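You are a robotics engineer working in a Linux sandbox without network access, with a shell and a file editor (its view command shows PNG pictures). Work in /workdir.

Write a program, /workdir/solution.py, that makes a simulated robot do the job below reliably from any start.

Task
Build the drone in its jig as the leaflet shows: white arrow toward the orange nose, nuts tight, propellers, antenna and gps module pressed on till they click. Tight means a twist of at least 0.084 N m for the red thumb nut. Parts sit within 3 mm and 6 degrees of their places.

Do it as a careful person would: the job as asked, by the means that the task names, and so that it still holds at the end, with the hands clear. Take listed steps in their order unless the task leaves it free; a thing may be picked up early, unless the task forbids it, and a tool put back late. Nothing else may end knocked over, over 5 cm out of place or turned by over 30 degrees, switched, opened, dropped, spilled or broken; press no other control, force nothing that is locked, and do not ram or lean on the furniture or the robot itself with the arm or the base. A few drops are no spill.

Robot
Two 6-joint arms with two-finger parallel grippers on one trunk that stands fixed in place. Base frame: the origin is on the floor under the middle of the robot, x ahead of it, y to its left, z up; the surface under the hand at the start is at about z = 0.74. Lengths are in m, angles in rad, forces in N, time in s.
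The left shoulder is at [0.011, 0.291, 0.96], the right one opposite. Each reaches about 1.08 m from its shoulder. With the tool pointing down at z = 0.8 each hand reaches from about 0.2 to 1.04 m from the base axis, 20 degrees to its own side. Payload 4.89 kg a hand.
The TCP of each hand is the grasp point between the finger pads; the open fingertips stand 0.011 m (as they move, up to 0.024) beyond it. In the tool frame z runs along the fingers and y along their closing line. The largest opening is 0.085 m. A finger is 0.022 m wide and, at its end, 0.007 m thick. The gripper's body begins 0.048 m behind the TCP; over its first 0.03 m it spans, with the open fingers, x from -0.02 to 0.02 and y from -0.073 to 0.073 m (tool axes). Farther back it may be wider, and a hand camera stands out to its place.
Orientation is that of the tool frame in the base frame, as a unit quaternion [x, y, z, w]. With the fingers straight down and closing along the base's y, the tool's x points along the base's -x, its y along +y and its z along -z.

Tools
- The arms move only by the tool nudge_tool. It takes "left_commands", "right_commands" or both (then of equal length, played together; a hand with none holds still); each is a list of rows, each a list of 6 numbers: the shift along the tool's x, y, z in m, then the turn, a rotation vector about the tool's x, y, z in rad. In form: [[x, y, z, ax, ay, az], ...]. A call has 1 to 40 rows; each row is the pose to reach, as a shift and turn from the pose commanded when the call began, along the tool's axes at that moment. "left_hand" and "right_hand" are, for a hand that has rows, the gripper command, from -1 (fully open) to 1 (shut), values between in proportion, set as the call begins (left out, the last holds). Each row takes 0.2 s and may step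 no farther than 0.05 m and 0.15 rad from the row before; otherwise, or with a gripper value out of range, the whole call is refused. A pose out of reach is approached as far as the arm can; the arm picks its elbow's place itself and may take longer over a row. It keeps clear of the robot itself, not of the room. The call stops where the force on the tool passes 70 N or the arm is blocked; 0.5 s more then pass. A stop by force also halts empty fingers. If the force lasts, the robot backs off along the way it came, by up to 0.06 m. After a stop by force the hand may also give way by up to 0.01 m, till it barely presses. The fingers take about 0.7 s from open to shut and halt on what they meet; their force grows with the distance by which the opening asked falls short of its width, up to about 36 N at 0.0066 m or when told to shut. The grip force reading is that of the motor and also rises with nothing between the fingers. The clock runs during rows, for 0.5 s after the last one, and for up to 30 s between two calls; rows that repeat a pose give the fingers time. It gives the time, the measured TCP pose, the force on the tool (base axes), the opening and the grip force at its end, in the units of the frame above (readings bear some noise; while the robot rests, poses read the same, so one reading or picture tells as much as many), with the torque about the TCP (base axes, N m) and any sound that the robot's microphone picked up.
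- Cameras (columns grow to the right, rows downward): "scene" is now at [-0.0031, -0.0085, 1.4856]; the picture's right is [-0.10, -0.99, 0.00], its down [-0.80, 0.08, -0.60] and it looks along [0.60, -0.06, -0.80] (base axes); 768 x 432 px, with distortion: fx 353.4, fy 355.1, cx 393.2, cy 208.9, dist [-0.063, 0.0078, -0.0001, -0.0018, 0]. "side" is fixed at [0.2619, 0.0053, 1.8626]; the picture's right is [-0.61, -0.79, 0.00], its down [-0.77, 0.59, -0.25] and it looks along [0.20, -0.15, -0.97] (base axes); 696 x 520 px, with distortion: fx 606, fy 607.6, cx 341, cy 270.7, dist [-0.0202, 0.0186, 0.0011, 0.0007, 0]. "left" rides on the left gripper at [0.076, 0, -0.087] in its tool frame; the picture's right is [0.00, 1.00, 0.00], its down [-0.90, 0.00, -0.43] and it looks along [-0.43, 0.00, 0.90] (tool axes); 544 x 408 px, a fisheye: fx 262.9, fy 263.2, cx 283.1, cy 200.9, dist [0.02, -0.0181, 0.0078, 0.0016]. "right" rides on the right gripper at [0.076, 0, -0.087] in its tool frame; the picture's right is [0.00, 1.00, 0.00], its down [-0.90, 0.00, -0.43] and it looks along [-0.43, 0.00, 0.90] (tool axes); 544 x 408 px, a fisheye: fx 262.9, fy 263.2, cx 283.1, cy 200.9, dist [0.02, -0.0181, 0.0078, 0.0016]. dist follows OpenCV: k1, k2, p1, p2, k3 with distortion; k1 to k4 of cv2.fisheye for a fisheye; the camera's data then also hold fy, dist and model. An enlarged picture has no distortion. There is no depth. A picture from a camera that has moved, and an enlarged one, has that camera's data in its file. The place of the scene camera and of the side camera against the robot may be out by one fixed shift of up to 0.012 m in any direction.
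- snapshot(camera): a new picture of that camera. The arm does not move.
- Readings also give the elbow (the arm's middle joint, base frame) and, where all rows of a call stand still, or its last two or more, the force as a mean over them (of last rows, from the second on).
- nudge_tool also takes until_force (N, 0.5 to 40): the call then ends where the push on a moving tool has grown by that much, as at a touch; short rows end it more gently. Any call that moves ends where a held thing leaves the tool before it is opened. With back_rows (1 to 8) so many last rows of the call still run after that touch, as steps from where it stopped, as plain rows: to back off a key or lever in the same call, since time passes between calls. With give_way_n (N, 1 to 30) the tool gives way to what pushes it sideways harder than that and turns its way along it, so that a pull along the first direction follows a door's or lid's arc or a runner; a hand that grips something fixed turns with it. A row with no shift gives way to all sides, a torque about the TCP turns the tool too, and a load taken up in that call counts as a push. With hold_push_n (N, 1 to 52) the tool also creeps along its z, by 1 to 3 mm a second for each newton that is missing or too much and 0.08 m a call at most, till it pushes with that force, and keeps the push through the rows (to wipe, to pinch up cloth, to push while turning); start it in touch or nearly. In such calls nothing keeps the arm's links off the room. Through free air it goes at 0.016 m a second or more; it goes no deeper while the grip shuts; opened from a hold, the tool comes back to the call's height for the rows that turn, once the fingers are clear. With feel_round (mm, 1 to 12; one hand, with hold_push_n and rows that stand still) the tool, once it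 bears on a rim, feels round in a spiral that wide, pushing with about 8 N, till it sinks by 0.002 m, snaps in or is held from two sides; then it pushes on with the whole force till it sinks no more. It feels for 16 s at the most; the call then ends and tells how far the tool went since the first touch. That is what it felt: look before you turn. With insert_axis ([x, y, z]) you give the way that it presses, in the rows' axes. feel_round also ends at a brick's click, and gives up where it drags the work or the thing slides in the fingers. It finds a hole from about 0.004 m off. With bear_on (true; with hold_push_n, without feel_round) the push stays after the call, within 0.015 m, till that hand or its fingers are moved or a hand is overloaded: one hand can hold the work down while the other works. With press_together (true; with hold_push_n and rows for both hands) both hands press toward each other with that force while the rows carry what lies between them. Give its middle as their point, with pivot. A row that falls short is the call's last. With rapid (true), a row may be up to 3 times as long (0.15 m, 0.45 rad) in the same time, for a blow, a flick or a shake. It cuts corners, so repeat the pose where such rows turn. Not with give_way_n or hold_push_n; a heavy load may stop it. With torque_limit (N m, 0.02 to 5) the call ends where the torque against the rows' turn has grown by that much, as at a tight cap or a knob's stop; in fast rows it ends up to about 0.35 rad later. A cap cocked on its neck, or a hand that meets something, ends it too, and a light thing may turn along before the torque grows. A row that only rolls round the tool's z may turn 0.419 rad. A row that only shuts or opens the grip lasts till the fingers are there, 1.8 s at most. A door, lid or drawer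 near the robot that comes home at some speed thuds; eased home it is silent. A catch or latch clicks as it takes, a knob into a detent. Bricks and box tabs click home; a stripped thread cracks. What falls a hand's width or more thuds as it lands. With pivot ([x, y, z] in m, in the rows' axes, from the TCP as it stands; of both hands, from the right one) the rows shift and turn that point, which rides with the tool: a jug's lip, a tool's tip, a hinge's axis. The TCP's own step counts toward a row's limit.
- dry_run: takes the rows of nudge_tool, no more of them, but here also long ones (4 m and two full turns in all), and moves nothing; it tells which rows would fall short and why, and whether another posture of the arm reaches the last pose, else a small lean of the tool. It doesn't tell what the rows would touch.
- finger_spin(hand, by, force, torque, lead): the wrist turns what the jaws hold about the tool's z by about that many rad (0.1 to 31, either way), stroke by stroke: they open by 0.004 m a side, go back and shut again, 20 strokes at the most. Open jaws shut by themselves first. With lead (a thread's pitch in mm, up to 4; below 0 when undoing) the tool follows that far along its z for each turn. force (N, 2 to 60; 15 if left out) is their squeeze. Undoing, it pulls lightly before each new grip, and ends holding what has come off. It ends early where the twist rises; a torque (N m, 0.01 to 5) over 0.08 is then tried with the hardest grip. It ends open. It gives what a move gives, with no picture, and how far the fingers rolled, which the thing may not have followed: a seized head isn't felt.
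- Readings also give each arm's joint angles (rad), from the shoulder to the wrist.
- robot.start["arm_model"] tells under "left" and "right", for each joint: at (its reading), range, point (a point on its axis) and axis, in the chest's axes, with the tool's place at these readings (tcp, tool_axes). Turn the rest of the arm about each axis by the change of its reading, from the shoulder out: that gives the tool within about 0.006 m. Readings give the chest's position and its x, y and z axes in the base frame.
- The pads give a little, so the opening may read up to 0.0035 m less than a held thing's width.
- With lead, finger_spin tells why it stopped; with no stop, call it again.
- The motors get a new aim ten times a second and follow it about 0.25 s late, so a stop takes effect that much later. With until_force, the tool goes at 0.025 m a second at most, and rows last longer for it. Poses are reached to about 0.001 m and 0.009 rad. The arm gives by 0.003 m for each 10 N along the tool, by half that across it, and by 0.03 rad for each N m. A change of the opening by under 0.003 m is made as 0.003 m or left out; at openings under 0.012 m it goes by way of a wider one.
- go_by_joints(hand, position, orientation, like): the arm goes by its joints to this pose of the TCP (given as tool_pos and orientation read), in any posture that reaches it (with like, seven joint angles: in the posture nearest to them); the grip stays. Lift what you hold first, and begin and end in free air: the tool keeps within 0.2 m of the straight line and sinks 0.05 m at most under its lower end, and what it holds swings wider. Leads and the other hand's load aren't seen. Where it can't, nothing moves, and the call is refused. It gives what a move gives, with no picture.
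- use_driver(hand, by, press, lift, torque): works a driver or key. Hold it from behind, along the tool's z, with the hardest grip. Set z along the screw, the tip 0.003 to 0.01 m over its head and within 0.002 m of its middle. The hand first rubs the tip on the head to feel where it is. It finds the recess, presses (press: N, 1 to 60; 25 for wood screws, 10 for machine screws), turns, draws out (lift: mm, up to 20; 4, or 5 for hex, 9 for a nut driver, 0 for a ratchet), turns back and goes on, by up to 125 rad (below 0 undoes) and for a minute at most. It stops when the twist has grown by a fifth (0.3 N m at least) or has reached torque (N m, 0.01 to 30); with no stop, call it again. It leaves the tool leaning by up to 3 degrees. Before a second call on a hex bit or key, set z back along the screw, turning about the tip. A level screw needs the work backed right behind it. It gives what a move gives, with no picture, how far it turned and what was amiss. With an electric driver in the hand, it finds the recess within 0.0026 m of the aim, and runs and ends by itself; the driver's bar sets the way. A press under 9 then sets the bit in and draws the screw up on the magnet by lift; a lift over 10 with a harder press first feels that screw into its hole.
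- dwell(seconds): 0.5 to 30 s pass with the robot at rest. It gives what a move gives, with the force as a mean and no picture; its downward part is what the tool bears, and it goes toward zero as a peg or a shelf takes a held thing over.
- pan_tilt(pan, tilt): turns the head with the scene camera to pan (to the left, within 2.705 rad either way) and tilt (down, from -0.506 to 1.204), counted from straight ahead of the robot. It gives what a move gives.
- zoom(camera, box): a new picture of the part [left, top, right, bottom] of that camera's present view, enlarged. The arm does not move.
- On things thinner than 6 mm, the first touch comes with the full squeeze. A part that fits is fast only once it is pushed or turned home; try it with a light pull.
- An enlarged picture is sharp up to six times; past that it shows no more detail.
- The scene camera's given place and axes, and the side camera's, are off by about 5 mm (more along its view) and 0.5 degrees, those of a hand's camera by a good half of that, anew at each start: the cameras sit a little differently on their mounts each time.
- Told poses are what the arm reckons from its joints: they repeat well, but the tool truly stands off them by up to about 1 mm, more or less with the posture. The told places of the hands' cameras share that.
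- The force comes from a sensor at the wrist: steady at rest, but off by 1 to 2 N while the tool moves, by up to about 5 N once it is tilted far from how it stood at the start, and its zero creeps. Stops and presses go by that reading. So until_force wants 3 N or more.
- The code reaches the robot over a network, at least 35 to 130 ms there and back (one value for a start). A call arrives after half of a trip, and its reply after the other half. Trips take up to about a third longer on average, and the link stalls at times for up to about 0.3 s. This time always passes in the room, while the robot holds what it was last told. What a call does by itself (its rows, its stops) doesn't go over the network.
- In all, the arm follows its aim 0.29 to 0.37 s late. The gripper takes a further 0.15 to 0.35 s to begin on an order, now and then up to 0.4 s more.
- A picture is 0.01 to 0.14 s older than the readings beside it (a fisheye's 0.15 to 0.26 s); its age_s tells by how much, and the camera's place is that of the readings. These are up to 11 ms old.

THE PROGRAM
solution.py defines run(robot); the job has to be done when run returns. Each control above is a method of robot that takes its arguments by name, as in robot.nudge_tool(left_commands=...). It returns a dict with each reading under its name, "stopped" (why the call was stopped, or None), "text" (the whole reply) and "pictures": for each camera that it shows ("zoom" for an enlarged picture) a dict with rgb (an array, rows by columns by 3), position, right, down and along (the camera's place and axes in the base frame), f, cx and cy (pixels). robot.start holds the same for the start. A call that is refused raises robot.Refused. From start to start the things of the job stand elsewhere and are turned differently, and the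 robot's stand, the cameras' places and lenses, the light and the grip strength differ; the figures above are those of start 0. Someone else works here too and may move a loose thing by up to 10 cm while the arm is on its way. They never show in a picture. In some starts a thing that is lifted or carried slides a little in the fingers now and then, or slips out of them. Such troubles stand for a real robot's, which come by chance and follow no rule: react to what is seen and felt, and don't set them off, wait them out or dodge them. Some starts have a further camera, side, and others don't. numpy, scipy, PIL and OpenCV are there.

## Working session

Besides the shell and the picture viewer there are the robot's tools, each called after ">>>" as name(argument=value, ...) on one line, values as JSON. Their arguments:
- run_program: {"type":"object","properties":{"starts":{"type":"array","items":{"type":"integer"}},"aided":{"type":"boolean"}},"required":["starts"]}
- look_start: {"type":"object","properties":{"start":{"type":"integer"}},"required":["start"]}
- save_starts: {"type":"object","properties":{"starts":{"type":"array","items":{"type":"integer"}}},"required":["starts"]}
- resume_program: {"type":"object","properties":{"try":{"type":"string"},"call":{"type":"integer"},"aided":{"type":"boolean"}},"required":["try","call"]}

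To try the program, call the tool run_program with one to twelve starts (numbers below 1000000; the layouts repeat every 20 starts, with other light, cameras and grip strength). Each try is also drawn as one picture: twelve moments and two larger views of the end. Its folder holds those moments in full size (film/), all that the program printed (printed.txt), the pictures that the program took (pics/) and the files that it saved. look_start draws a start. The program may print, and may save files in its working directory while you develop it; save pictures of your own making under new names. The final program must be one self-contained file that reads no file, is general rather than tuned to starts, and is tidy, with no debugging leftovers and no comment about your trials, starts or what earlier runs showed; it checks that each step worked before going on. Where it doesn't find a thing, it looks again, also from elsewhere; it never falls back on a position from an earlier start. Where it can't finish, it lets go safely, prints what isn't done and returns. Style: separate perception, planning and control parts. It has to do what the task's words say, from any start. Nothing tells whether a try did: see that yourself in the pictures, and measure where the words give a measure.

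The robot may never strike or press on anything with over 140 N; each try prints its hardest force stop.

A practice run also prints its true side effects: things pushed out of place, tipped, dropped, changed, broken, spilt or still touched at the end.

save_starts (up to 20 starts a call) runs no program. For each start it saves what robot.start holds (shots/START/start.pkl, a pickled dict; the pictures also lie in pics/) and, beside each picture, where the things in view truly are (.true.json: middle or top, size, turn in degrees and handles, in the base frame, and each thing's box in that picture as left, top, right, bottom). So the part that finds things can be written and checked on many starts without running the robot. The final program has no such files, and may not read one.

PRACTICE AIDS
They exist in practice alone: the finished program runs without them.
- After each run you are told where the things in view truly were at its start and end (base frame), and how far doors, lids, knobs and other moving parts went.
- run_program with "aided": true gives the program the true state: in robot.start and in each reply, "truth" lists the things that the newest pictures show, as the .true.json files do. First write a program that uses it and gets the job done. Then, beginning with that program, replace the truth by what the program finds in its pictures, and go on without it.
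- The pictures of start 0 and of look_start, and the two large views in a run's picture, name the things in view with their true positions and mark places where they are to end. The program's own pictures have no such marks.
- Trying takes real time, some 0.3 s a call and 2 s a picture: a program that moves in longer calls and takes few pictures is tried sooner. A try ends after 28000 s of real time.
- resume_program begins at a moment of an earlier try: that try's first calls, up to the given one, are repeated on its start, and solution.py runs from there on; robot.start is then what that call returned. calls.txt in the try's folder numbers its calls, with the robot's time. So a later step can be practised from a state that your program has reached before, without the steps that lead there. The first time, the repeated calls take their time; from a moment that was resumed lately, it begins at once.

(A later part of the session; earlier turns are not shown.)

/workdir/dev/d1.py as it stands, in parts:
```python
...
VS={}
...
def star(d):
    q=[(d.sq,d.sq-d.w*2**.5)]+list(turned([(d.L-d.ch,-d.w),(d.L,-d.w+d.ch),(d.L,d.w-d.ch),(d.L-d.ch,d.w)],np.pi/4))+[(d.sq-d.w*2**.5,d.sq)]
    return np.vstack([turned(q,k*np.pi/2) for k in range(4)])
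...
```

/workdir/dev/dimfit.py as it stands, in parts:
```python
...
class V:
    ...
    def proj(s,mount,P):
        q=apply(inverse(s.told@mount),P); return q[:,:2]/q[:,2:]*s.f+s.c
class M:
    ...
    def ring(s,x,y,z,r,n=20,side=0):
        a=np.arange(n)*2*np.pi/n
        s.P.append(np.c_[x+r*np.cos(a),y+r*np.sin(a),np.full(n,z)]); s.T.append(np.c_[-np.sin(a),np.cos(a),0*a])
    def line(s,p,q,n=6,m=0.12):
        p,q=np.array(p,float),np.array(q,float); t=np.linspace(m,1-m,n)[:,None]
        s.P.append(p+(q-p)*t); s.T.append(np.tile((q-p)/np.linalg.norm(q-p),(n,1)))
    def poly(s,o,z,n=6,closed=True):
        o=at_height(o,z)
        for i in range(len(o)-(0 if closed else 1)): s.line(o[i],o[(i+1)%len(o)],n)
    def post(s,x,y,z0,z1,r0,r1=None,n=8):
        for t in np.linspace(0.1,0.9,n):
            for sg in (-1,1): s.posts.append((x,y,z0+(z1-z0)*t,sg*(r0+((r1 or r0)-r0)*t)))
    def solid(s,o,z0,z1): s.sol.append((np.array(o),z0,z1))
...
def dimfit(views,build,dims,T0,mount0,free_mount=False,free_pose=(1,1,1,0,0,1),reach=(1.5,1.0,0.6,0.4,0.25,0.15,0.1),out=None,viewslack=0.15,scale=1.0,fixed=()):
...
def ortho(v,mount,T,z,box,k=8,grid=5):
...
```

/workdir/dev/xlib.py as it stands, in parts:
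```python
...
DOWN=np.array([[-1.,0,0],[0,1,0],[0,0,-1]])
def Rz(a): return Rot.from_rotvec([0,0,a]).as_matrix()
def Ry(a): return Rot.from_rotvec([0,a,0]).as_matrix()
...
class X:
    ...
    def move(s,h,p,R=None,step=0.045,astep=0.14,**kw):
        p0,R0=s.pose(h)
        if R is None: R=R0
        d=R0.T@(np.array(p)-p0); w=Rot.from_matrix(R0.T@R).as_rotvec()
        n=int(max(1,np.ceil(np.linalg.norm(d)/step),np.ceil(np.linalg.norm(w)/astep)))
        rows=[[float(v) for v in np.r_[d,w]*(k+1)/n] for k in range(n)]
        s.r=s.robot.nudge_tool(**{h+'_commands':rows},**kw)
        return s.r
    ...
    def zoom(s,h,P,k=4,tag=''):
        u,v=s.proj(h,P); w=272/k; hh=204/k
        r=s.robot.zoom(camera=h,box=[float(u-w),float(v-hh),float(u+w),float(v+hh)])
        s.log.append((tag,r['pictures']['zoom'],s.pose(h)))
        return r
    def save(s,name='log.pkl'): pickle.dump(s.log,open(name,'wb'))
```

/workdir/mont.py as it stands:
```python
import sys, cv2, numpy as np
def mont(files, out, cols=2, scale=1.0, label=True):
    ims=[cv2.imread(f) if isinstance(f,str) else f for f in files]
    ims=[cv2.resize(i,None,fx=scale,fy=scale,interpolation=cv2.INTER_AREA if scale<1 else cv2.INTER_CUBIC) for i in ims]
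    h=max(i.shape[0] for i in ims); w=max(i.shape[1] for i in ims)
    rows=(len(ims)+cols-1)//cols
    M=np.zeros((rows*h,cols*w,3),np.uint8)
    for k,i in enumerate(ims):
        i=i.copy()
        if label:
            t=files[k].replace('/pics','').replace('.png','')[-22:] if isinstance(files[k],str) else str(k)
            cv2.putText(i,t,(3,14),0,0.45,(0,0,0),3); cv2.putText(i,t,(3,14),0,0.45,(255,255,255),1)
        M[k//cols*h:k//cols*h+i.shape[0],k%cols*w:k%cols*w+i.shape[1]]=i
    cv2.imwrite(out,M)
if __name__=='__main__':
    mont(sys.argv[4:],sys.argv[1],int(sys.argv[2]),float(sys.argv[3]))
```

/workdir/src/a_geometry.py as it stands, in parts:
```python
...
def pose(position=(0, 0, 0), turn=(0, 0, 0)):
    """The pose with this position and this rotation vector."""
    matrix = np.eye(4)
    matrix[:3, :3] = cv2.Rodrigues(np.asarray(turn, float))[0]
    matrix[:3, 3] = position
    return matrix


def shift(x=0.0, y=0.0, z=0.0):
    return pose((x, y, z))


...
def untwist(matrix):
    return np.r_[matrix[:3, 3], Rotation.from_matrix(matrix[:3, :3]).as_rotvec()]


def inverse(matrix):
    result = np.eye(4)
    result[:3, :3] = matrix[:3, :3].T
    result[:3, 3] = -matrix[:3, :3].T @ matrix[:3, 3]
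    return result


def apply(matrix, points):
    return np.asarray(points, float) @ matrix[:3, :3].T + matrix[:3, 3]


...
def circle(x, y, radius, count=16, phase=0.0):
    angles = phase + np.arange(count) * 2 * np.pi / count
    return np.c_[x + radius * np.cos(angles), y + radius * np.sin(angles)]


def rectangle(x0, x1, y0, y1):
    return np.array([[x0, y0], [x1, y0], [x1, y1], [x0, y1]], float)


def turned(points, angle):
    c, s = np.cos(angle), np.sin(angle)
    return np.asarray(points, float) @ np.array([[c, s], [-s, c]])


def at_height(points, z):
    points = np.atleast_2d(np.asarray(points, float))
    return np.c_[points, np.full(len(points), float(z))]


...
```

View /tmp/a.png

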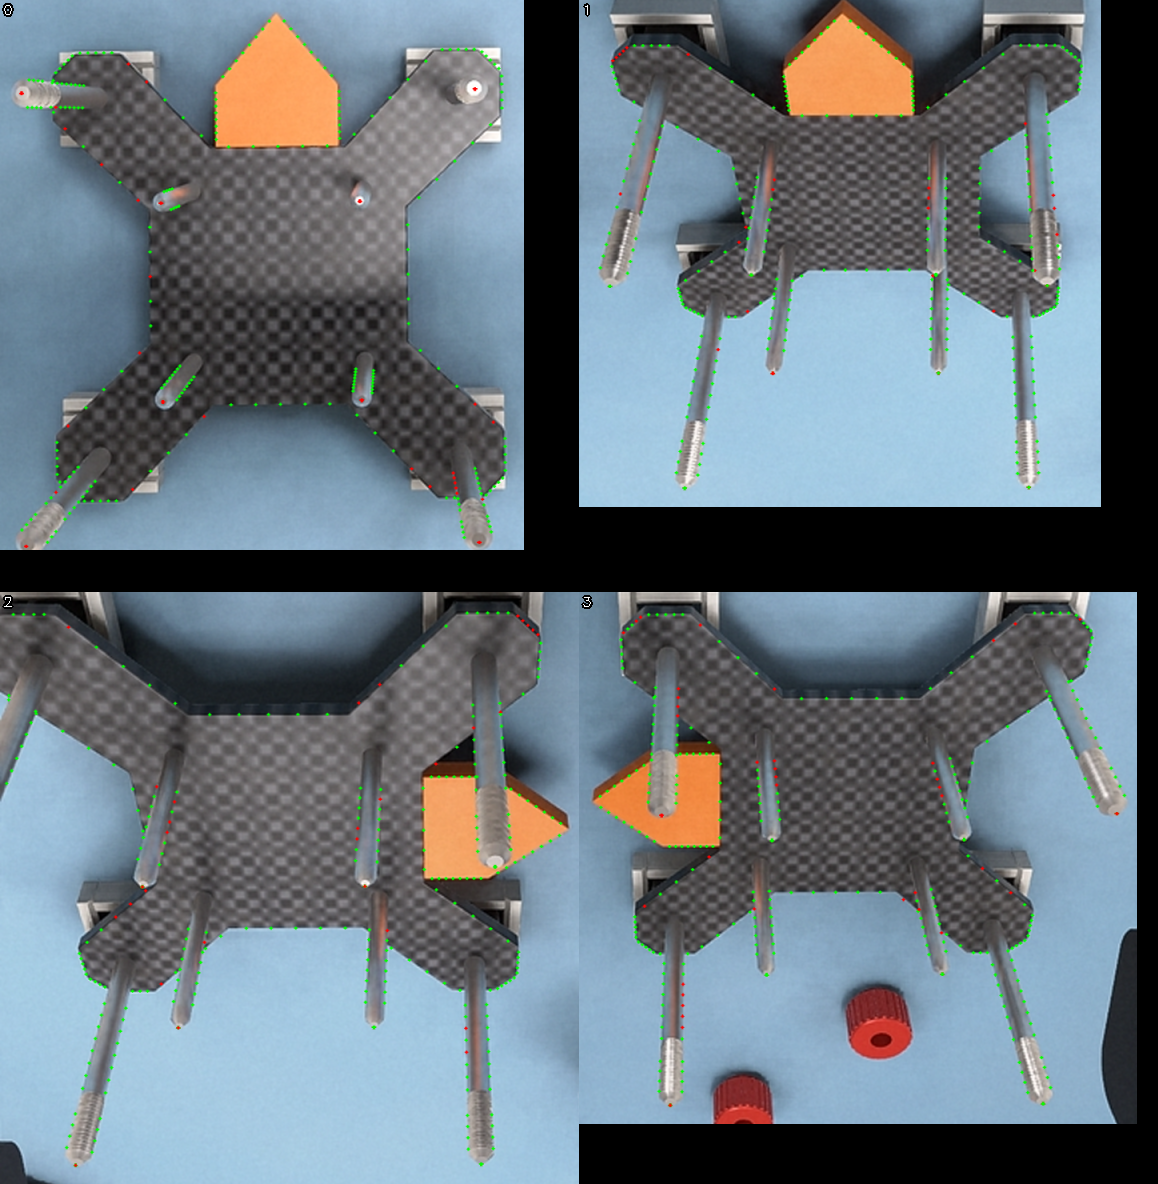

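```bash
cd /workdir/dev; cat > d2.py <<'E'
from d1 import *
T,mount,D=dimfit(VS['jig'],jig,dict(sq=23,w=8,L=53.4,ch=5.25,th=3,b=31.82,p=15.25,bz=42,pz=28,br=1.9,tr=2,pr=1.5,btip=1.0,ptip=0.7,nw=11,n1=34,n2=46.4,nz=0),pose((594.8,-119.3,763.8),(0,0,np.pi)),mount,True,viewslack=0.05,fixed=('b','p','btip','ptip','sq','nw'),reach=(1,.6,.4,.25,.15,.1))
pickle.dump(mount,open('mount0.pkl','wb'))
def board(m,d):
    for sx in (-1,1):
        for sy in (-1,1):
            m.ring(sx*d.p,sy*d.p,0,d.ro); m.ring(sx*d.p,sy*d.p,0,d.ri); m.solid(circle(sx*d.p,sy*d.p,d.ro),-9,0)
ims=[]
for tag,P,yaw in (('esc',(521,-259,759),-147),('fc',(517,-357,759),-113)):
    yaw=np.radians(yaw-90)
    T0=pose(P,(0,0,yaw))@(shift(4,0,0) if tag=='esc' else np.eye(4))
    T,_,D=dimfit(VS[tag],board,dict(p=15.25,ro=3.4,ri=1.9),T0,mount,out=f'/tmp/{tag}.png')
    ims.append(ortho(VS[tag][0],mount,T,-3.5,(-32,28,-26,26),k=9))
def pod(m,d):
    for sy in (-1,1):
        m.ring(0,sy*d.b,0,d.ro); m.ring(0,sy*d.b,0,d.ri); m.solid(circle(0,sy*d.b,d.ro),-24,0)
def tail(m,d):
    pod(m,d); m.ring(d.hx,0,d.hz,d.hr)
    m.line((d.x0,-8,d.hz),(d.x0,8,d.hz));m.line((d.x1,-8,d.hz),(d.x1,8,d.hz))
    for sy in (-1,1): m.line((d.x0+3,sy*d.w,d.hz),(d.x1-3,sy*d.w,d.hz))
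T,_,D=dimfit(VS['pod'],pod,dict(b=31.82,ro=5.1,ri=2.4),pose((633.5,-298,774),(0,0,np.pi)),mount,out='/tmp/pod.png')
ims.append(ortho(VS['pod'][0],mount,T,-1,(-10,50,-40,12),k=9))
T,_,D=dimfit(VS['tail'],tail,dict(b=31.82,ro=5.1,ri=2.4,hx=18.7,hz=0,hr=3.4,x0=8.5,x1=28,w=11.8),pose((603.5,-400,774)),mount,out='/tmp/tail.png')
ims.append(ortho(VS['tail'][0],mount,T,-1,(-10,50,-40,12),k=9))
def clamp(m,d):
    o=star(d); m.poly(o,0,5); m.solid(o,-2,0)
    for sx in (-1,1):
        for sy in (-1,1):
            m.ring(sx*d.b,sy*d.b,0,d.rb)
            if hasattr(d,'p'): m.ring(sx*d.p,sy*d.p,0,d.rp)
def top(m,d):
    clamp(m,d); m.poly(rectangle(-d.fo,d.fo,-d.fo,d.fo),d.fz);m.poly(rectangle(-d.fi,d.fi,-d.fi,d.fi),d.fz); m.solid(rectangle(-d.fo,d.fo,-d.fo,d.fo),0,d.fz)
T,_,D=dimfit(VS['clamp'],clamp,dict(sq=23,w=8,L=53.4,ch=5.25,b=31.82,p=15.25,rb=2.5,rp=2),pose((710,-300,761)),mount,out='/tmp/clamp.png')
T,_,D=dimfit(VS['top'],top,dict(sq=23,w=8,L=53.4,ch=5.25,b=31.82,rb=2.5,fo=15.5,fi=13,fz=5),pose((710,-402,761)),mount,out='/tmp/top.png')
def gps(m,d): m.poly(rectangle(-d.a,d.a,-d.a,d.a),0,10); m.ring(0,0,d.dz,d.r); m.poly(rectangle(-d.o,d.o,-d.o,d.o),d.oz,10)
T,_,D=dimfit(VS['gps'],gps,dict(a=9,r=1.1,dz=0,o=12.4,oz=-0.7),pose((513,-431,764),(0,0,.03)),mount,out='/tmp/gps.png')
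def nut(m,d): m.ring(0,0,0,d.ro,30); m.ring(0,0,0,d.ri); m.post(0,0,-10,-1,d.r)
T,_,D=dimfit(VS['nut'],nut,dict(ro=6.2,ri=2.3,r=6.6),pose((443,-323,761)),mount,out='/tmp/nut.png')
def ant(m,d): m.ring(0,0,0,d.rt,30); m.ring(0,0,d.z1,d.r,30); m.ring(0,0,d.z2,d.r,30); m.post(0,0,d.z2,d.z1,d.r); m.solid(circle(0,0,d.r,24),d.z2,d.z1); m.post(0,0,-50,-30,d.rs); m.ring(0,0,d.hz,d.hr,30);m.ring(0,0,d.hz,d.hi,30);m.solid(circle(0,0,d.rs),-60,d.z2)
T,_,D=dimfit(VS['ant'],ant,dict(rt=6,r=8,z1=-2,z2=-22,rs=2.5,hz=-56,hr=10,hi=3.4),pose((470,-492,818)),mount,out='/tmp/ant.png')
mont(ims,'/tmp/a.png',2)
mont(['/tmp/top.png','/tmp/ant.png'],'/tmp/b.png',2,0.6)
E
python3 d2.py
```

```text
pose [ 594.864 -119.358  763.754    0.       0.       3.14 ] support 0.79
mount array([ 2.09350e-01, -2.70816e+00,  1.13500e-02, -1.30000e-03,
       -1.93000e-03,  6.78000e-03])
sq=23.00 w=8.05 L=53.48 ch=5.29 th=3.00(+-1.0) b=31.82 p=15.25 bz=42.37 pz=28.46 br=1.87 tr=1.98 pr=1.49 btip=1.00 ptip=0.70 nw=11.00 n1=33.76 n2=46.67 nz=-0.03
view shifts [[0.01, -0.15, 0.02], [-0.02, 0.07, -0.03], [-0.04, 0.05, 0.02], [0.05, 0.03, -0.01]]
pose [ 519.174 -255.404  759.584    0.       0.       2.138] support 0.95
p=15.15 ro=3.36 ri=3.36
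view shifts [[-0.04, -0.18, -0.05], [0.01, 0.03, 0.09], [-0.06, 0.04, 0.06], [0.09, 0.11, -0.1]]
pose [ 516.97  -356.365  759.446    0.       0.       2.731] support 0.95
p=15.16 ro=3.35 ri=3.35
view shifts [[0.02, -0.02, -0.06], [-0.08, 0.07, 0.01], [-0.17, 0.01, 0.04], [0.22, -0.06, 0.01]]
pose [ 632.876 -297.377  774.503    0.       0.       3.14 ] support 0.91
b=31.80 ro=5.16 ri=2.45
view shifts [[0.05, 0.08, -0.02], [0.01, 0.04, 0.0], [-0.05, -0.06, -0.04], [-0.01, -0.06, 0.06]]
pose [ 6.03160e+02 -3.99343e+02  7.74675e+02  0.00000e+00  0.00000e+00
 -2.00000e-03] support 0.95
b=31.83 ro=2.45 ri=2.45 hx=18.90 hz=-2.09 hr=3.47 x0=7.98 x1=27.82 w=11.92
view shifts [[-0.07, -0.09, 0.01], [0.02, -0.02, 0.04], [-0.07, 0.03, 0.04], [0.11, 0.08, -0.09]]
pose [ 7.09813e+02 -2.99505e+02  7.62156e+02  0.00000e+00  0.00000e+00
 -2.00000e-03] support 0.89
sq=22.81 w=7.99 L=53.34 ch=5.20 b=31.84 p=15.18 rb=2.54 rp=2.03
view shifts [[0.28, 0.02, -0.1], [-0.06, 0.09, 0.27], [-0.15, -0.01, -0.05], [-0.07, -0.09, -0.12]]
pose [ 7.09725e+02 -4.01464e+02  7.62376e+02  0.00000e+00  0.00000e+00
 -1.00000e-03] support 0.82
sq=22.84 w=8.00 L=53.36 ch=5.16 b=31.82 rb=2.57 fo=12.72 fi=12.72 fz=3.48
view shifts [[0.23, 0.15, 0.05], [0.08, 0.01, 0.19], [-0.19, -0.12, -0.28], [-0.12, -0.04, 0.05]]
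pose [ 5.13070e+02 -4.30404e+02  7.64810e+02  0.00000e+00  0.00000e+00
  2.80000e-02] support 0.95
a=9.00 r=1.12 dz=0.45 o=12.41 oz=-0.62
view shifts [[0.25, 0.06, 0.0], [-0.07, -0.04, -0.06], [-0.24, 0.03, 0.02], [0.06, -0.05, 0.05]]
pose [ 442.947 -322.443  761.638    0.       0.      -0.   ] support 0.85
ro=6.61 ri=2.30 r=6.43
view shifts [[-0.02, 0.03, -0.01], [0.01, 0.01, 0.01], [-0.08, -0.02, -0.02], [0.1, -0.02, 0.02]]
pose [ 469.962 -491.324  816.488    0.       0.      -0.   ] support 0.89
rt=7.90 r=7.89 z1=-0.04 z2=-17.96 rs=2.48 hz=-52.82 hr=9.88 hi=3.48
view shifts [[0.17, 0.02, -0.0], [-0.08, -0.13, -0.08], [-0.24, 0.11, 0.08], [0.15, 0.0, -0.0]]
```

View /tmp/a.png

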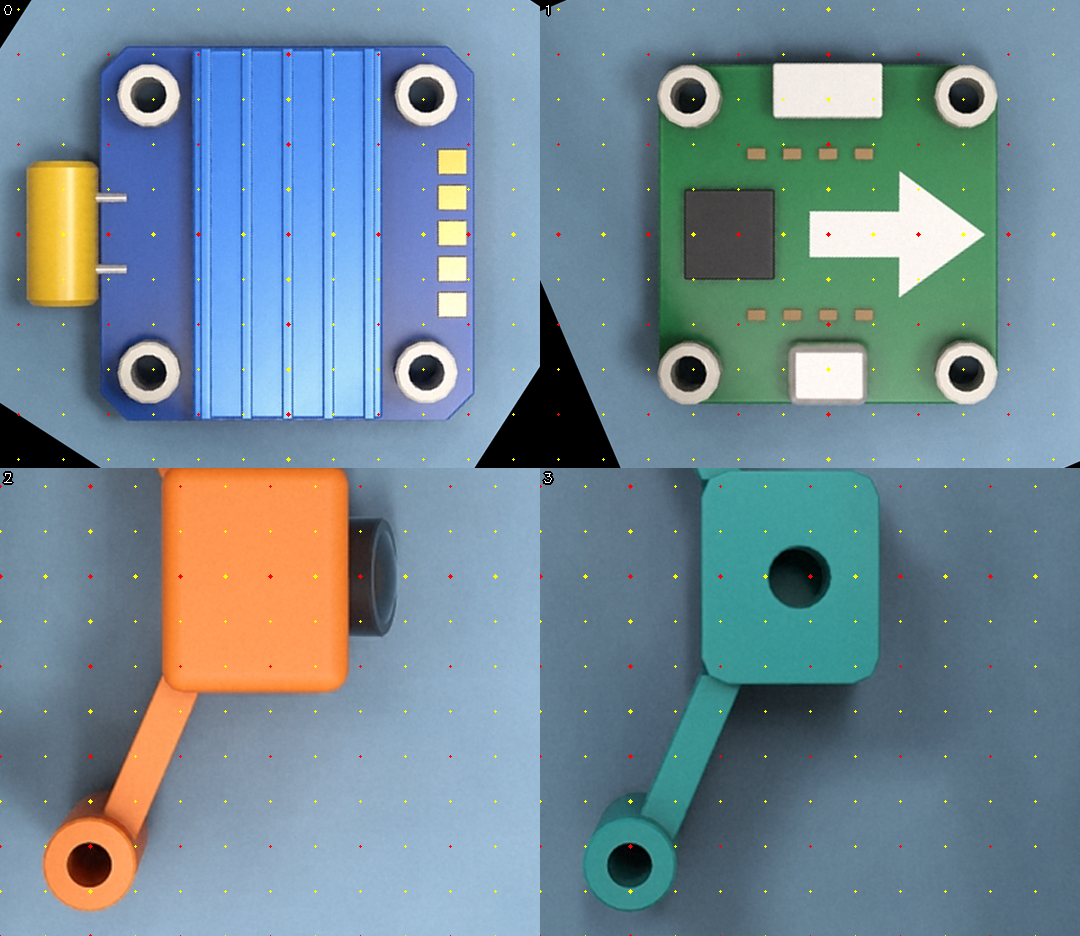

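View /tmp/b.png

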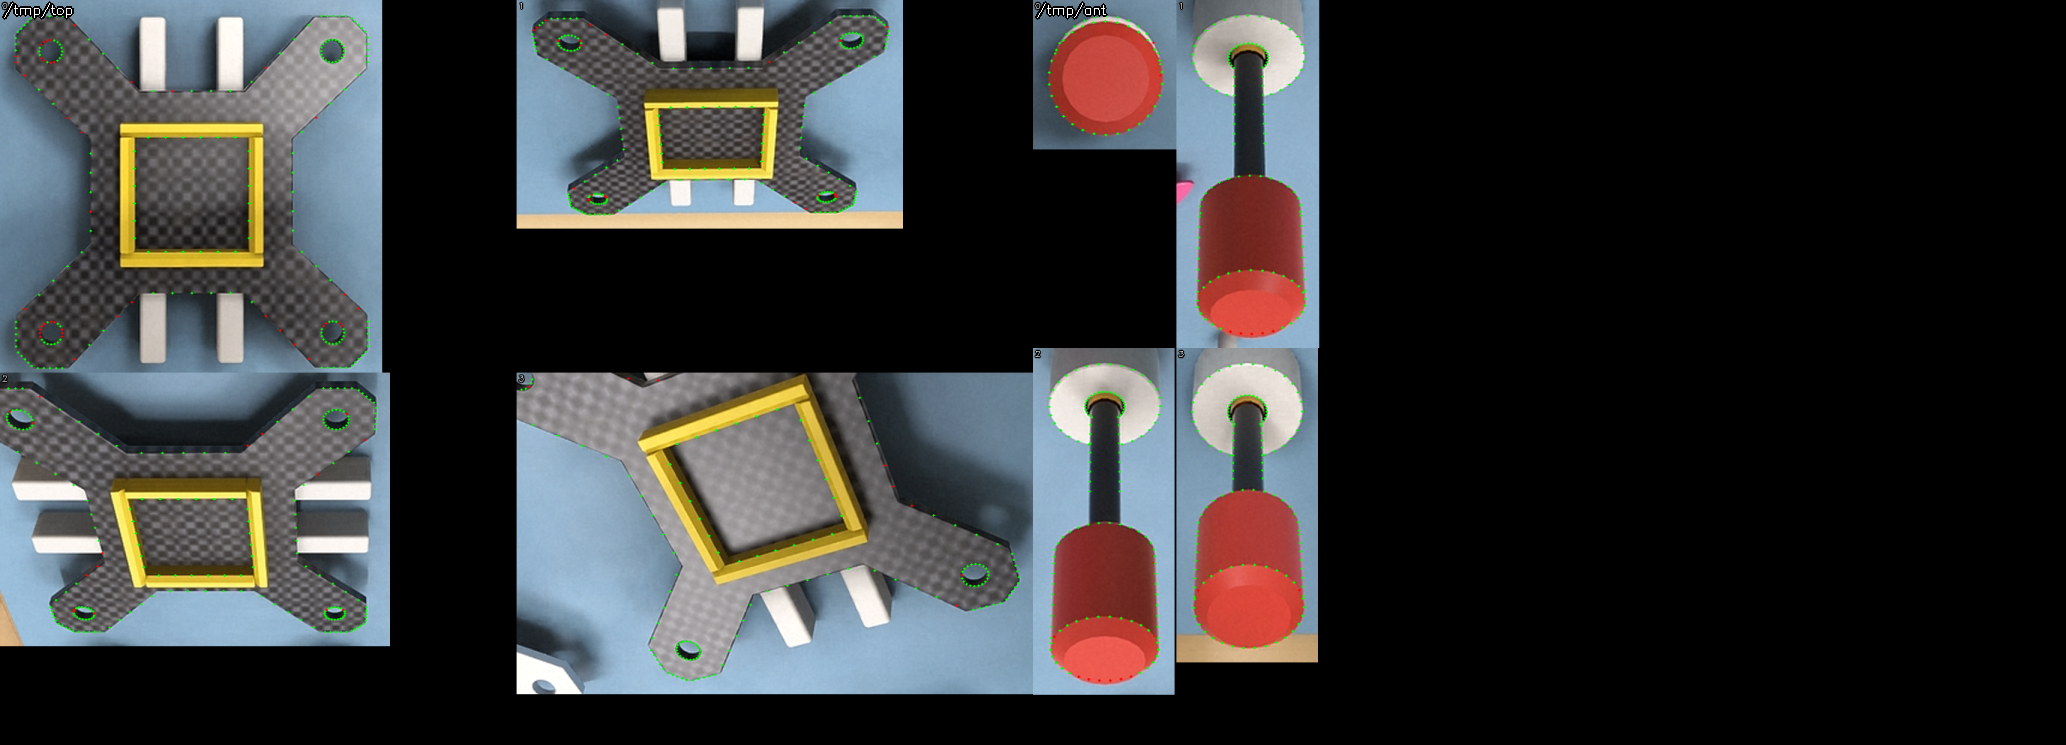

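```bash
cd /workdir/dev; cat > d3.py <<'E'
from d1 import *
mount=pickle.load(open('mount0.pkl','rb'))
def two(views,b,dims,T0,fixed=(),**kw):
    import io,contextlib
    with contextlib.redirect_stdout(io.StringIO()):
        T,_,_=dimfit(views,b,dims,T0,mount,fixed=list(dims),**{k:v for k,v in kw.items() if k=='free_pose'})
    return dimfit(views,b,dims,T,mount,reach=(.5,.4,.3,.25,.15,.1),fixed=fixed,**kw)
def board(m,d):
    for sx in (-1,1):
        for sy in (-1,1):
            m.ring(sx*d.p,sy*d.p,0,d.ro); m.ring(sx*d.p,sy*d.p,0,d.ri); m.solid(circle(sx*d.p,sy*d.p,d.ro),-9,0)
def esc(m,d):
    board(m,d)
    for k in range(4): m.line(*at_height(turned([(d.a,-17),(d.a,17)],k*np.pi/2),d.z))
    for k in range(-2,3): m.poly(rectangle(d.x0,d.x1,k*4-d.w,k*4+d.w),d.z,3)
    m.solid(rectangle(-10.5,10.5,-20.5,20.5),-4,-1); m.solid(rectangle(-29,-21,-8,8),-7,0)
def fc(m,d):
    board(m,d)
    for k in range(4): m.line(*at_height(turned([(d.a,-12),(d.a,12)],k*np.pi/2),d.z))
    m.poly([(d.x0,-d.w),(d.x1,-d.w),(d.x1,-d.h),(d.x2,0),(d.x1,d.h),(d.x1,d.w),(d.x0,d.w)],d.az)
    m.poly(rectangle(d.c0,d.c1,-d.cw,d.cw),d.cz); m.poly(rectangle(-d.uw,d.uw,d.u0,d.u1),d.uz); m.solid(rectangle(-6,6,13,19),-4,-0.7);m.solid(rectangle(-4,4,-19,-12),-4,-0.7)
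if __name__=='__main__':
  two(VS['esc'],esc,dict(p=15.2,ro=3.36,ri=1.95,a=20.8,z=-4,x0=16.7,x1=19.7,w=1.4),pose((519.17,-255.4,759.58),(0,0,2.138)),out='/tmp/esc.png')
  two(VS['fc'],fc,dict(p=15.2,ro=3.36,ri=1.95,a=18.8,z=-4,az=-4,x0=-2,x1=8,x2=17.4,w=2.5,h=7,c0=-16,c1=-6,cw=5,cz=-3,uw=6,u0=13,u1=19,uz=-0.7),pose((516.97,-356.37,759.45),(0,0,2.731)),out='/tmp/fc.png')
  def nut(m,d): m.ring(0,0,0,d.ro,30); m.ring(0,0,0,d.ri); m.post(0,0,-10,-1,d.r); m.ring(0,0,d.z,d.r,30); m.solid(circle(0,0,6.4),-11,0)
  two(VS['nut'],nut,dict(ro=6.5,ri=2.3,r=6.6,z=-11),pose((442.95,-322.4,761.6)),out='/tmp/nut.png')
  def top(m,d):
    o=star(d); m.poly(o,0,5); m.solid(o,-2,0); m.poly(rectangle(-d.fo,d.fo,-d.fo,d.fo),d.fz);m.poly(rectangle(-d.fi,d.fi,-d.fi,d.fi),d.fiz); m.solid(rectangle(-d.fo,d.fo,-d.fo,d.fo),0,d.fiz-0.3)
  two(VS['top'],top,dict(sq=22.85,w=8,L=53.36,ch=5.2,fo=15.6,fi=12.7,fz=4.5,fiz=3.5),pose((709.73,-401.46,762.37)),out='/tmp/top.png')
  # arm: origin at the outer hole on the top face, x toward the motor
  from tri import proj,L as LL
  from scipy.optimize import least_squares
  c=untwist(mount); off=[(0,0),(680,0),(0,680),(680,680)]
  def tri(obs,base,sc=1.25,off=off):
      s=least_squares(lambda P:np.concatenate([proj(LL[base+j][1],c,P)-((np.array(o)-off[j])/sc) for j,o in enumerate(obs) if o]),[500,-200,760.]); return s.x
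  h1=tri([(374,276),(1061,275),(420,1036),(938,987)],4); h2=tri([(413,185),(1111,180),(505,1050),(840,940)],4); sh=tri([(256,540),(952,549),(158,1083),(1187,1177)],4); tip=tri([(432,144),(1134,122),(543,1055),(793,918)],4)
  cl=tri([(349,335),(1033,335),(362,1033),(999,1020)],4)
  ex=(h1-h2)/np.linalg.norm(h1-h2); ez=sh-h1; ez-=ex*(ez@ex); ez/=np.linalg.norm(ez)
  T=np.eye(4); T[:3,:3]=np.c_[ex,np.cross(ez,ex),ez]; T[:3,3]=h1
  print(untwist(T),[apply(inverse(T),p).round(1) for p in (h2,sh,tip,cl)])
  pickle.dump(T,open('arm0.pkl','wb'))
  a=ortho(VS['arm'][0],mount,T,0,(-40,85,-18,18),k=8); b=ortho(VS['arm'][2],mount,T,0,(-40,85,-18,18),k=8)
  cc=ortho(VS['arm'][2],mount,T@pose(turn=(np.pi/2,0,0)),0,(-40,85,-25,32),k=8)
  cv2.imwrite('/tmp/a.png',np.vstack([a,b,cc]))
  off=[(0,1224),(408,1224),(816,1224),(1224,1224)]
  print('prop top',tri([(147,1407),(556,1419),(1051,1399),(1399,1481)],44,0.75,off),'peg',tri([(259,1476),(667,1448),(985,1458),(1469,1372)],44,0.75,off),'tip',tri([(21,1377),(413,1369),(1099,1245),None],44,0.75,off))
E
python3 d3.py
```

```text
pose [ 519.181 -255.399  759.733    0.       0.       2.138] support 0.94
p=15.15 ro=3.36 ri=1.94 a=20.85 z=-3.87 x0=16.78 x1=19.97 w=1.39
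view shifts [[-0.05, -0.18, -0.06], [0.03, 0.03, 0.08], [-0.06, 0.04, 0.07], [0.08, 0.11, -0.1]]
pose [ 516.97  -356.357  759.619    0.       0.       2.731] support 0.94
p=15.16 ro=3.35 ri=1.94 a=18.85 z=-4.12 az=-3.80 x0=-2.07 x1=7.89 x2=17.50 w=2.55 h=7.06 c0=-15.89 c1=-5.86 cw=4.97 cz=-2.89 uw=5.97 u0=12.90 u1=18.78 uz=-1.01
view shifts [[0.03, -0.02, -0.02], [-0.07, 0.07, -0.01], [-0.17, 0.02, 0.01], [0.22, -0.06, 0.02]]
pose [ 442.939 -322.445  761.649    0.       0.       0.   ] support 0.85
ro=6.60 ri=2.30 r=6.95 z=-8.29
view shifts [[-0.04, 0.06, -0.01], [0.0, -0.0, 0.01], [-0.06, -0.03, -0.02], [0.1, -0.03, 0.02]]
pose [ 7.09709e+02 -4.01475e+02  7.62391e+02  0.00000e+00  0.00000e+00
 -1.00000e-03] support 0.86
sq=22.84 w=8.00 L=53.36 ch=5.15 fo=15.80 fi=12.72 fz=4.51 fiz=3.48
view shifts [[0.22, 0.15, 0.04], [0.09, 0.0, 0.18], [-0.19, -0.13, -0.25], [-0.11, -0.02, 0.03]]
[ 4.38133938e+02 -1.35059962e+02  7.58761434e+02  3.98754146e-03
 -1.84141946e-01 -4.15149597e-01] [array([-23.6,   0. ,   0. ]), array([62.5,  0. , 23.5]), array([-35.3,  -0.4,  -1. ]), array([15.2,  0.2,  1.8])]
prop top [ 548.9581212  -539.14364643  766.99044595] peg [ 574.78234385 -497.66007183  757.17685861] tip [ 536.24593276 -588.70550661  755.13983788]
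```

View /tmp/a.png

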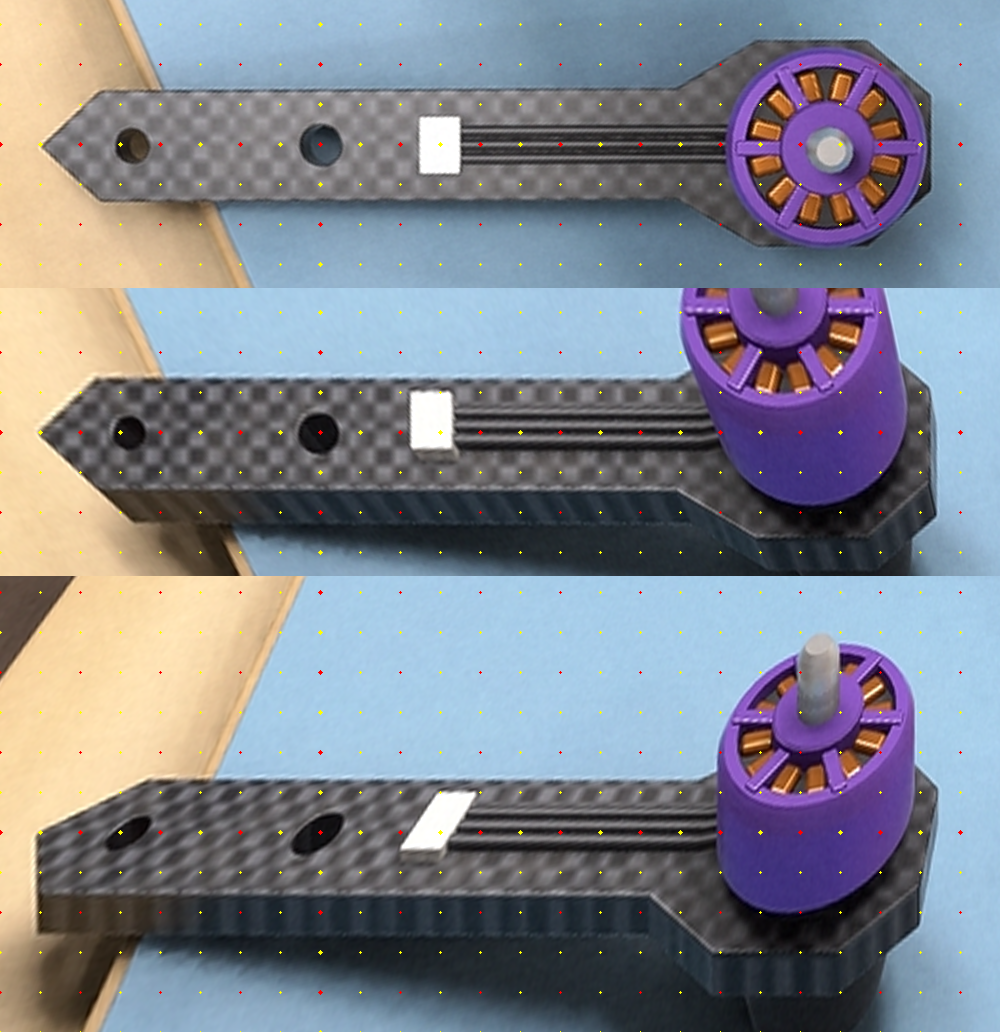

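```bash
cd /workdir; cat dev/xlib.py > solution.py; cat >> solution.py <<'E'
def view(x,h,P,yaw,tilt,dist,ks,tag,up=0):
    R=Rz(yaw)@Ry(-(tilt-0.4463))@DOWN
    al=R@np.array([-0.4316,0,0.902])
    c=np.array(P)-al*dist
    p=c-R@np.array([0.076,0,-0.087])+[0,0,up]
    x.move(h,p,R,step=0.12,astep=0.4,rapid=True)
    a=x.pose(h); t=x.r['clock']
    x.r=x.robot.dwell(seconds=0.5)
    b=x.pose(h)
    print(tag,'err',((a[0]-p)*1000).round(2),((b[0]-p)*1000).round(2),x.r['stopped'],t,round(time.time()-T0))
    for k in ks:
        u,v=x.proj(h,P); w=272/k
        r=x.robot.zoom(camera=h,box=[u-w,v-w,u+w,v+w])
        x.log.append((tag,r['pictures']['zoom'],x.pose(h)))
def run(robot):
    global T0
    T0=time.time()
    x=X(robot)
    x.move('left',[0.55,0.4,1.05],DOWN)
    P=[0.549,-0.539,0.76]
    view(x,'right',P,0,0,0.17,[3],'prop')
    view(x,'right',P,-1.2,0.8,0.17,[6],'prop')
    view(x,'right',P,-1.57,1.2,0.17,[6],'prop',0.02)
    view(x,'right',P,-0.6,0.5,0.17,[6],'prop')
    view(x,'right',[0.517,-0.357,0.756],0,0.3,0.17,[1.5,2,3,4,6],'conv')
    P=[0.495,-0.16,0.775]
    view(x,'right',P,0,0.2,0.17,[6],'motor')
    view(x,'right',P,1.2,1.2,0.17,[6],'motor',0.03)
    view(x,'right',P,-1.0,0.8,0.17,[6],'motor')
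    x.move('right',[0.47,-0.24,0.85],DOWN)
    for g in (-1,-0.5,0,0.3,0.6,0.8,1):
        x.move('right',[0.46,-0.235,0.785],DOWN,right_hand=g)
        x.r=robot.dwell(seconds=1.0); f0=x.r['right_ft_force']
        r=robot.snapshot(camera='right'); x.log.append(('fingers',r['pictures']['right'],x.pose('right'),x.r['right_grip_width']))
        x.move('right',[0.46,-0.235,0.755],DOWN,step=0.001,until_force=3)
        a=x.r; x.r=robot.dwell(seconds=0.5)
        print(g,x.r['right_grip_width'],a['stopped'],a['right_tool_pos'],a['right_ft_force'],x.r['right_tool_pos'],x.r['right_ft_force'],f0,x.r['clock'],round(time.time()-T0))
        x.move('right',[0.46,-0.235,0.785],DOWN)
    print(a['text'])
    x.save()
E
```

```text
(no output)
```

>>> run_program(starts=[0])

```text
start 0: the program ran to its end; ended at 90 s after 72 calls; force stops 0; side effects: none; picture: runs/005_start0/film.png
truly, at the start (base frame, m): motor arm middle [0.425, 0.032, 0.762], turned -60.0 degrees; motor arm middle [0.456, -0.144, 0.765], turned -24.0 degrees; motor arm middle [0.512, -0.007, 0.766], turned -71.0 degrees; motor arm middle [0.694, -0.006, 0.766], turned -40.0 degrees; silver clamp plate middle [0.71, -0.3, 0.76], turned -90.0 degrees; blue speed controller middle [0.521, -0.259, 0.754], turned -147.0 degrees; green flight controller middle [0.517, -0.357, 0.754], turned -113.0 degrees; orange camera pod middle [0.618, -0.298, 0.762], turned -90.0 degrees; teal tail mount middle [0.615, -0.4, 0.762], turned -90.0 degrees; top plate middle [0.71, -0.402, 0.762], turned -90.0 degrees; red thumb nut middle [0.608, -0.189, 0.755], turned -61.0 degrees; red thumb nut middle [0.443, -0.323, 0.755], turned -113.0 degrees; red thumb nut middle [0.46, -0.371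, 0.755], turned -90.0 degrees; red thumb nut middle [0.578, -0.219, 0.755], turned 23.0 degrees; white gps module middle [0.513, -0.431, 0.757], turned -88.0 degrees; push-in antenna middle [0.47, -0.492, 0.784], turned -90.0 degrees
truly, at the end (base frame, m): motor arm middle [0.425, 0.032, 0.762], turned -60.0 degrees; motor arm middle [0.456, -0.144, 0.765], turned -24.0 degrees; motor arm middle [0.512, -0.007, 0.766], turned -71.0 degrees; motor arm middle [0.694, -0.006, 0.766], turned -40.0 degrees; silver clamp plate middle [0.71, -0.3, 0.76], turned -90.0 degrees; blue speed controller middle [0.521, -0.259, 0.754], turned -147.0 degrees; green flight controller middle [0.517, -0.357, 0.754], turned -113.0 degrees; orange camera pod middle [0.618, -0.298, 0.762], turned -90.0 degrees; teal tail mount middle [0.615, -0.4, 0.762], turned -90.0 degrees; top plate middle [0.71, -0.402, 0.762], turned -90.0 degrees; red thumb nut middle [0.608, -0.189, 0.755], turned -61.0 degrees; red thumb nut middle [0.443, -0.323, 0.755], turned -113.0 degrees; red thumb nut middle [0.46, -0.371, 0.755], turned -90.0 degrees; red thumb nut middle [0.578, -0.219, 0.755], turned 23.0 degrees; white gps module middle [0.513, -0.431, 0.757], turned -88.0 degrees; push-in antenna middle [0.47, -0.492, 0.784], turned -90.0 degrees
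1] [0.2, 0.1, 0.7] [0.4601, -0.2345, 0.7681] [0.0, 0.0, 0.8] [-0.3, -0.1, 0.0] 46.7 102
0 0.0423 stopped in row 16 (right hand): the force on the tool changed by as much as was asked; the commanded pose now lies on the row's line, as far along as the tool got [0.4603, -0.2349, 0.7724] [-0.2, 0.0, 1.0] [0.4603, -0.2349, 0.7724] [-0.2, -0.4, 0.9] [-0.1, -0.4, 0.1] 55.6 125
0.3 0.0304 stopped in row 14 (right hand): the force on the tool changed by as much as was asked; the commanded pose now lies on the row's line, as far along as the tool got [0.46, -0.2357, 0.7738] [-0.2, 0.2, 0.7] [0.46, -0.2357, 0.7738] [-0.6, -0.2, 0.9] [0.1, 0.3, 0.1] 64.1 147
0.6 0.0171 stopped in row 13 (right hand): the force on the tool changed by as much as was asked; the commanded pose now lies on the row's line, as far along as the tool got [0.4602, -0.2354, 0.7743] [0.0, -0.1, 0.3] [0.4602, -0.2354, 0.7743] [-0.3, -0.2, 0.3] [-0.1, -0.2, 0.2] 72.5 170
0.8 0.0084 stopped in row 13 (right hand): the force on the tool changed by as much as was asked; the commanded pose now lies on the row's line, as far along as the tool got [0.4605, -0.2354, 0.7744] [-0.2, 0.0, 1.0] [0.4605, -0.2354, 0.7744] [-0.6, 0.1, 0.7] [0.0, -0.1, 0.0] 80.8 193
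1 0.0 stopped in row 14 (right hand): the force on the tool changed by as much as was asked; the commanded pose now lies on the row's line, as far along as the tool got [0.4601, -0.2353, 0.7741] [-0.2, 0.5, 0.6] [0.4601, -0.2353, 0.7741] [-0.2, 0.3, 0.3] [0.4, -0.1, -0.4] 89.2 217
clock: 88.2
left_tool_pos: [0.5499, 0.3998, 1.0499]
left_orientation: [0.0, 1.0, 0.0, 0.0]
left_ft_force: [-0.3, 0.0, -0.2]
left_wrist_torque: [0.0, -0.06, 0.01]
left_grip_width: 0.0851
left_grasp_force: 0.0
left_joint angles: [-0.236, -0.021, 0.0, 1.833, 1.812, 1.571, -0.236]
left_elbow: [0.053, 0.4109, 1.385]
right_tool_pos: [0.4601, -0.2353, 0.7741]
right_orientation: [-0.001, 1.0, 0.0, -0.001]
right_ft_force: [-0.2, 0.5, 0.6]
right_wrist_torque: [-0.06, -0.05, 0.01]
right_grip_width: 0.0
right_grasp_force: 28.5
right_joint angles: [0.124, 0.326, 0.0, 2.328, 2.653, 1.571, 0.122]
right_elbow: [0.1942, -0.3959, 1.3631]
right joints allow a turn about the tool's z of: [2.793, -3.142]
chest position: [0.0, 0.0001, 0.96]
chest axes: [[1.0, 0.0, 0.0], [0.0, 1.0, 0.0], [0.0, 0.0, 1.0]]
head pan, tilt: [-0.103, 0.927]
stopped in row 14 (right hand): the force on the tool changed by as much as was asked; the commanded pose now lies on the row's line, as far along as the tool got
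```

```bash
cd /workdir; D=$(ls -d runs/* | tail -1); echo $D; head -16 $D/printed.txt; F=($(ls $D/pics/*zoom.png)); G=($(ls $D/pics/*right.png)); python3 mont.py /tmp/a.png 4 0.75 ${F[@]:0:4} ${F[@]:9:3} ${G[@]:1:1} ${G[@]:3:1} ${G[@]:4:1} ${G[@]:5:1} ${G[@]:7:1}
```

```text
runs/005_start0
prop err [-0.6  -0.2   0.19] [-0.4  -0.2   0.19] None 3.6 6
prop err [-0.17 -0.72 -0.24] [-0.37 -0.02  0.06] None 6.3 12
prop err [0.83 0.32 0.53] [0.63 0.02 0.43] None 8.5 16
prop err [-0.23 -0.13 -0.29] [-0.03 -0.43  0.11] None 11.1 21
conv err [-0.37 -1.3  -0.25] [-0.27 -1.3  -0.25] None 14.2 27
motor err [-0.52  0.5   0.1 ] [-0.62  0.   -0.3 ] None 17.0 38
motor err [-0.34  1.03 -0.17] [-0.24  1.93  0.03] None 20.5 45
motor err [-0.82  0.04 -0.64] [-0.92 -0.26 -0.74] None 23.6 51
-1 0.0851 stopped in row 27 (right hand): the force on the tool changed by as much as was asked; the commanded pose now lies on the row's line, as far along as the tool got [0.4601, -0.2354, 0.761] [0.4, 0.0, 0.9] [0.4601, -0.2354, 0.761] [0.1, 0.5, 1.1] [-0.4, 0.1, 0.0] 37.1 79
-0.5 0.0644 stopped in row 19 (right hand): the force on the tool changed by as much as was asked; the commanded pose now lies on the row's line, as far along as the tool got [0.4601, -0.2345, 0.7681] [0.2, 0.1, 0.7] [0.4601, -0.2345, 0.7681] [0.0, 0.0, 0.8] [-0.3, -0.1, 0.0] 46.7 102
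0 0.0423 stopped in row 16 (right hand): the force on the tool changed by as much as was asked; the commanded pose now lies on the row's line, as far along as the tool got [0.4603, -0.2349, 0.7724] [-0.2, 0.0, 1.0] [0.4603, -0.2349, 0.7724] [-0.2, -0.4, 0.9] [-0.1, -0.4, 0.1] 55.6 125
0.3 0.0304 stopped in row 14 (right hand): the force on the tool changed by as much as was asked; the commanded pose now lies on the row's line, as far along as the tool got [0.46, -0.2357, 0.7738] [-0.2, 0.2, 0.7] [0.46, -0.2357, 0.7738] [-0.6, -0.2, 0.9] [0.1, 0.3, 0.1] 64.1 147
0.6 0.0171 stopped in row 13 (right hand): the force on the tool changed by as much as was asked; the commanded pose now lies on the row's line, as far along as the tool got [0.4602, -0.2354, 0.7743] [0.0, -0.1, 0.3] [0.4602, -0.2354, 0.7743] [-0.3, -0.2, 0.3] [-0.1, -0.2, 0.2] 72.5 170
0.8 0.0084 stopped in row 13 (right hand): the force on the tool changed by as much as was asked; the commanded pose now lies on the row's line, as far along as the tool got [0.4605, -0.2354, 0.7744] [-0.2, 0.0, 1.0] [0.4605, -0.2354, 0.7744] [-0.6, 0.1, 0.7] [0.0, -0.1, 0.0] 80.8 193
1 0.0 stopped in row 14 (right hand): the force on the tool changed by as much as was asked; the commanded pose now lies on the row's line, as far along as the tool got [0.4601, -0.2353, 0.7741] [-0.2, 0.5, 0.6] [0.4601, -0.2353, 0.7741] [-0.2, 0.3, 0.3] [0.4, -0.1, -0.4] 89.2 217
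clock: 88.2
```

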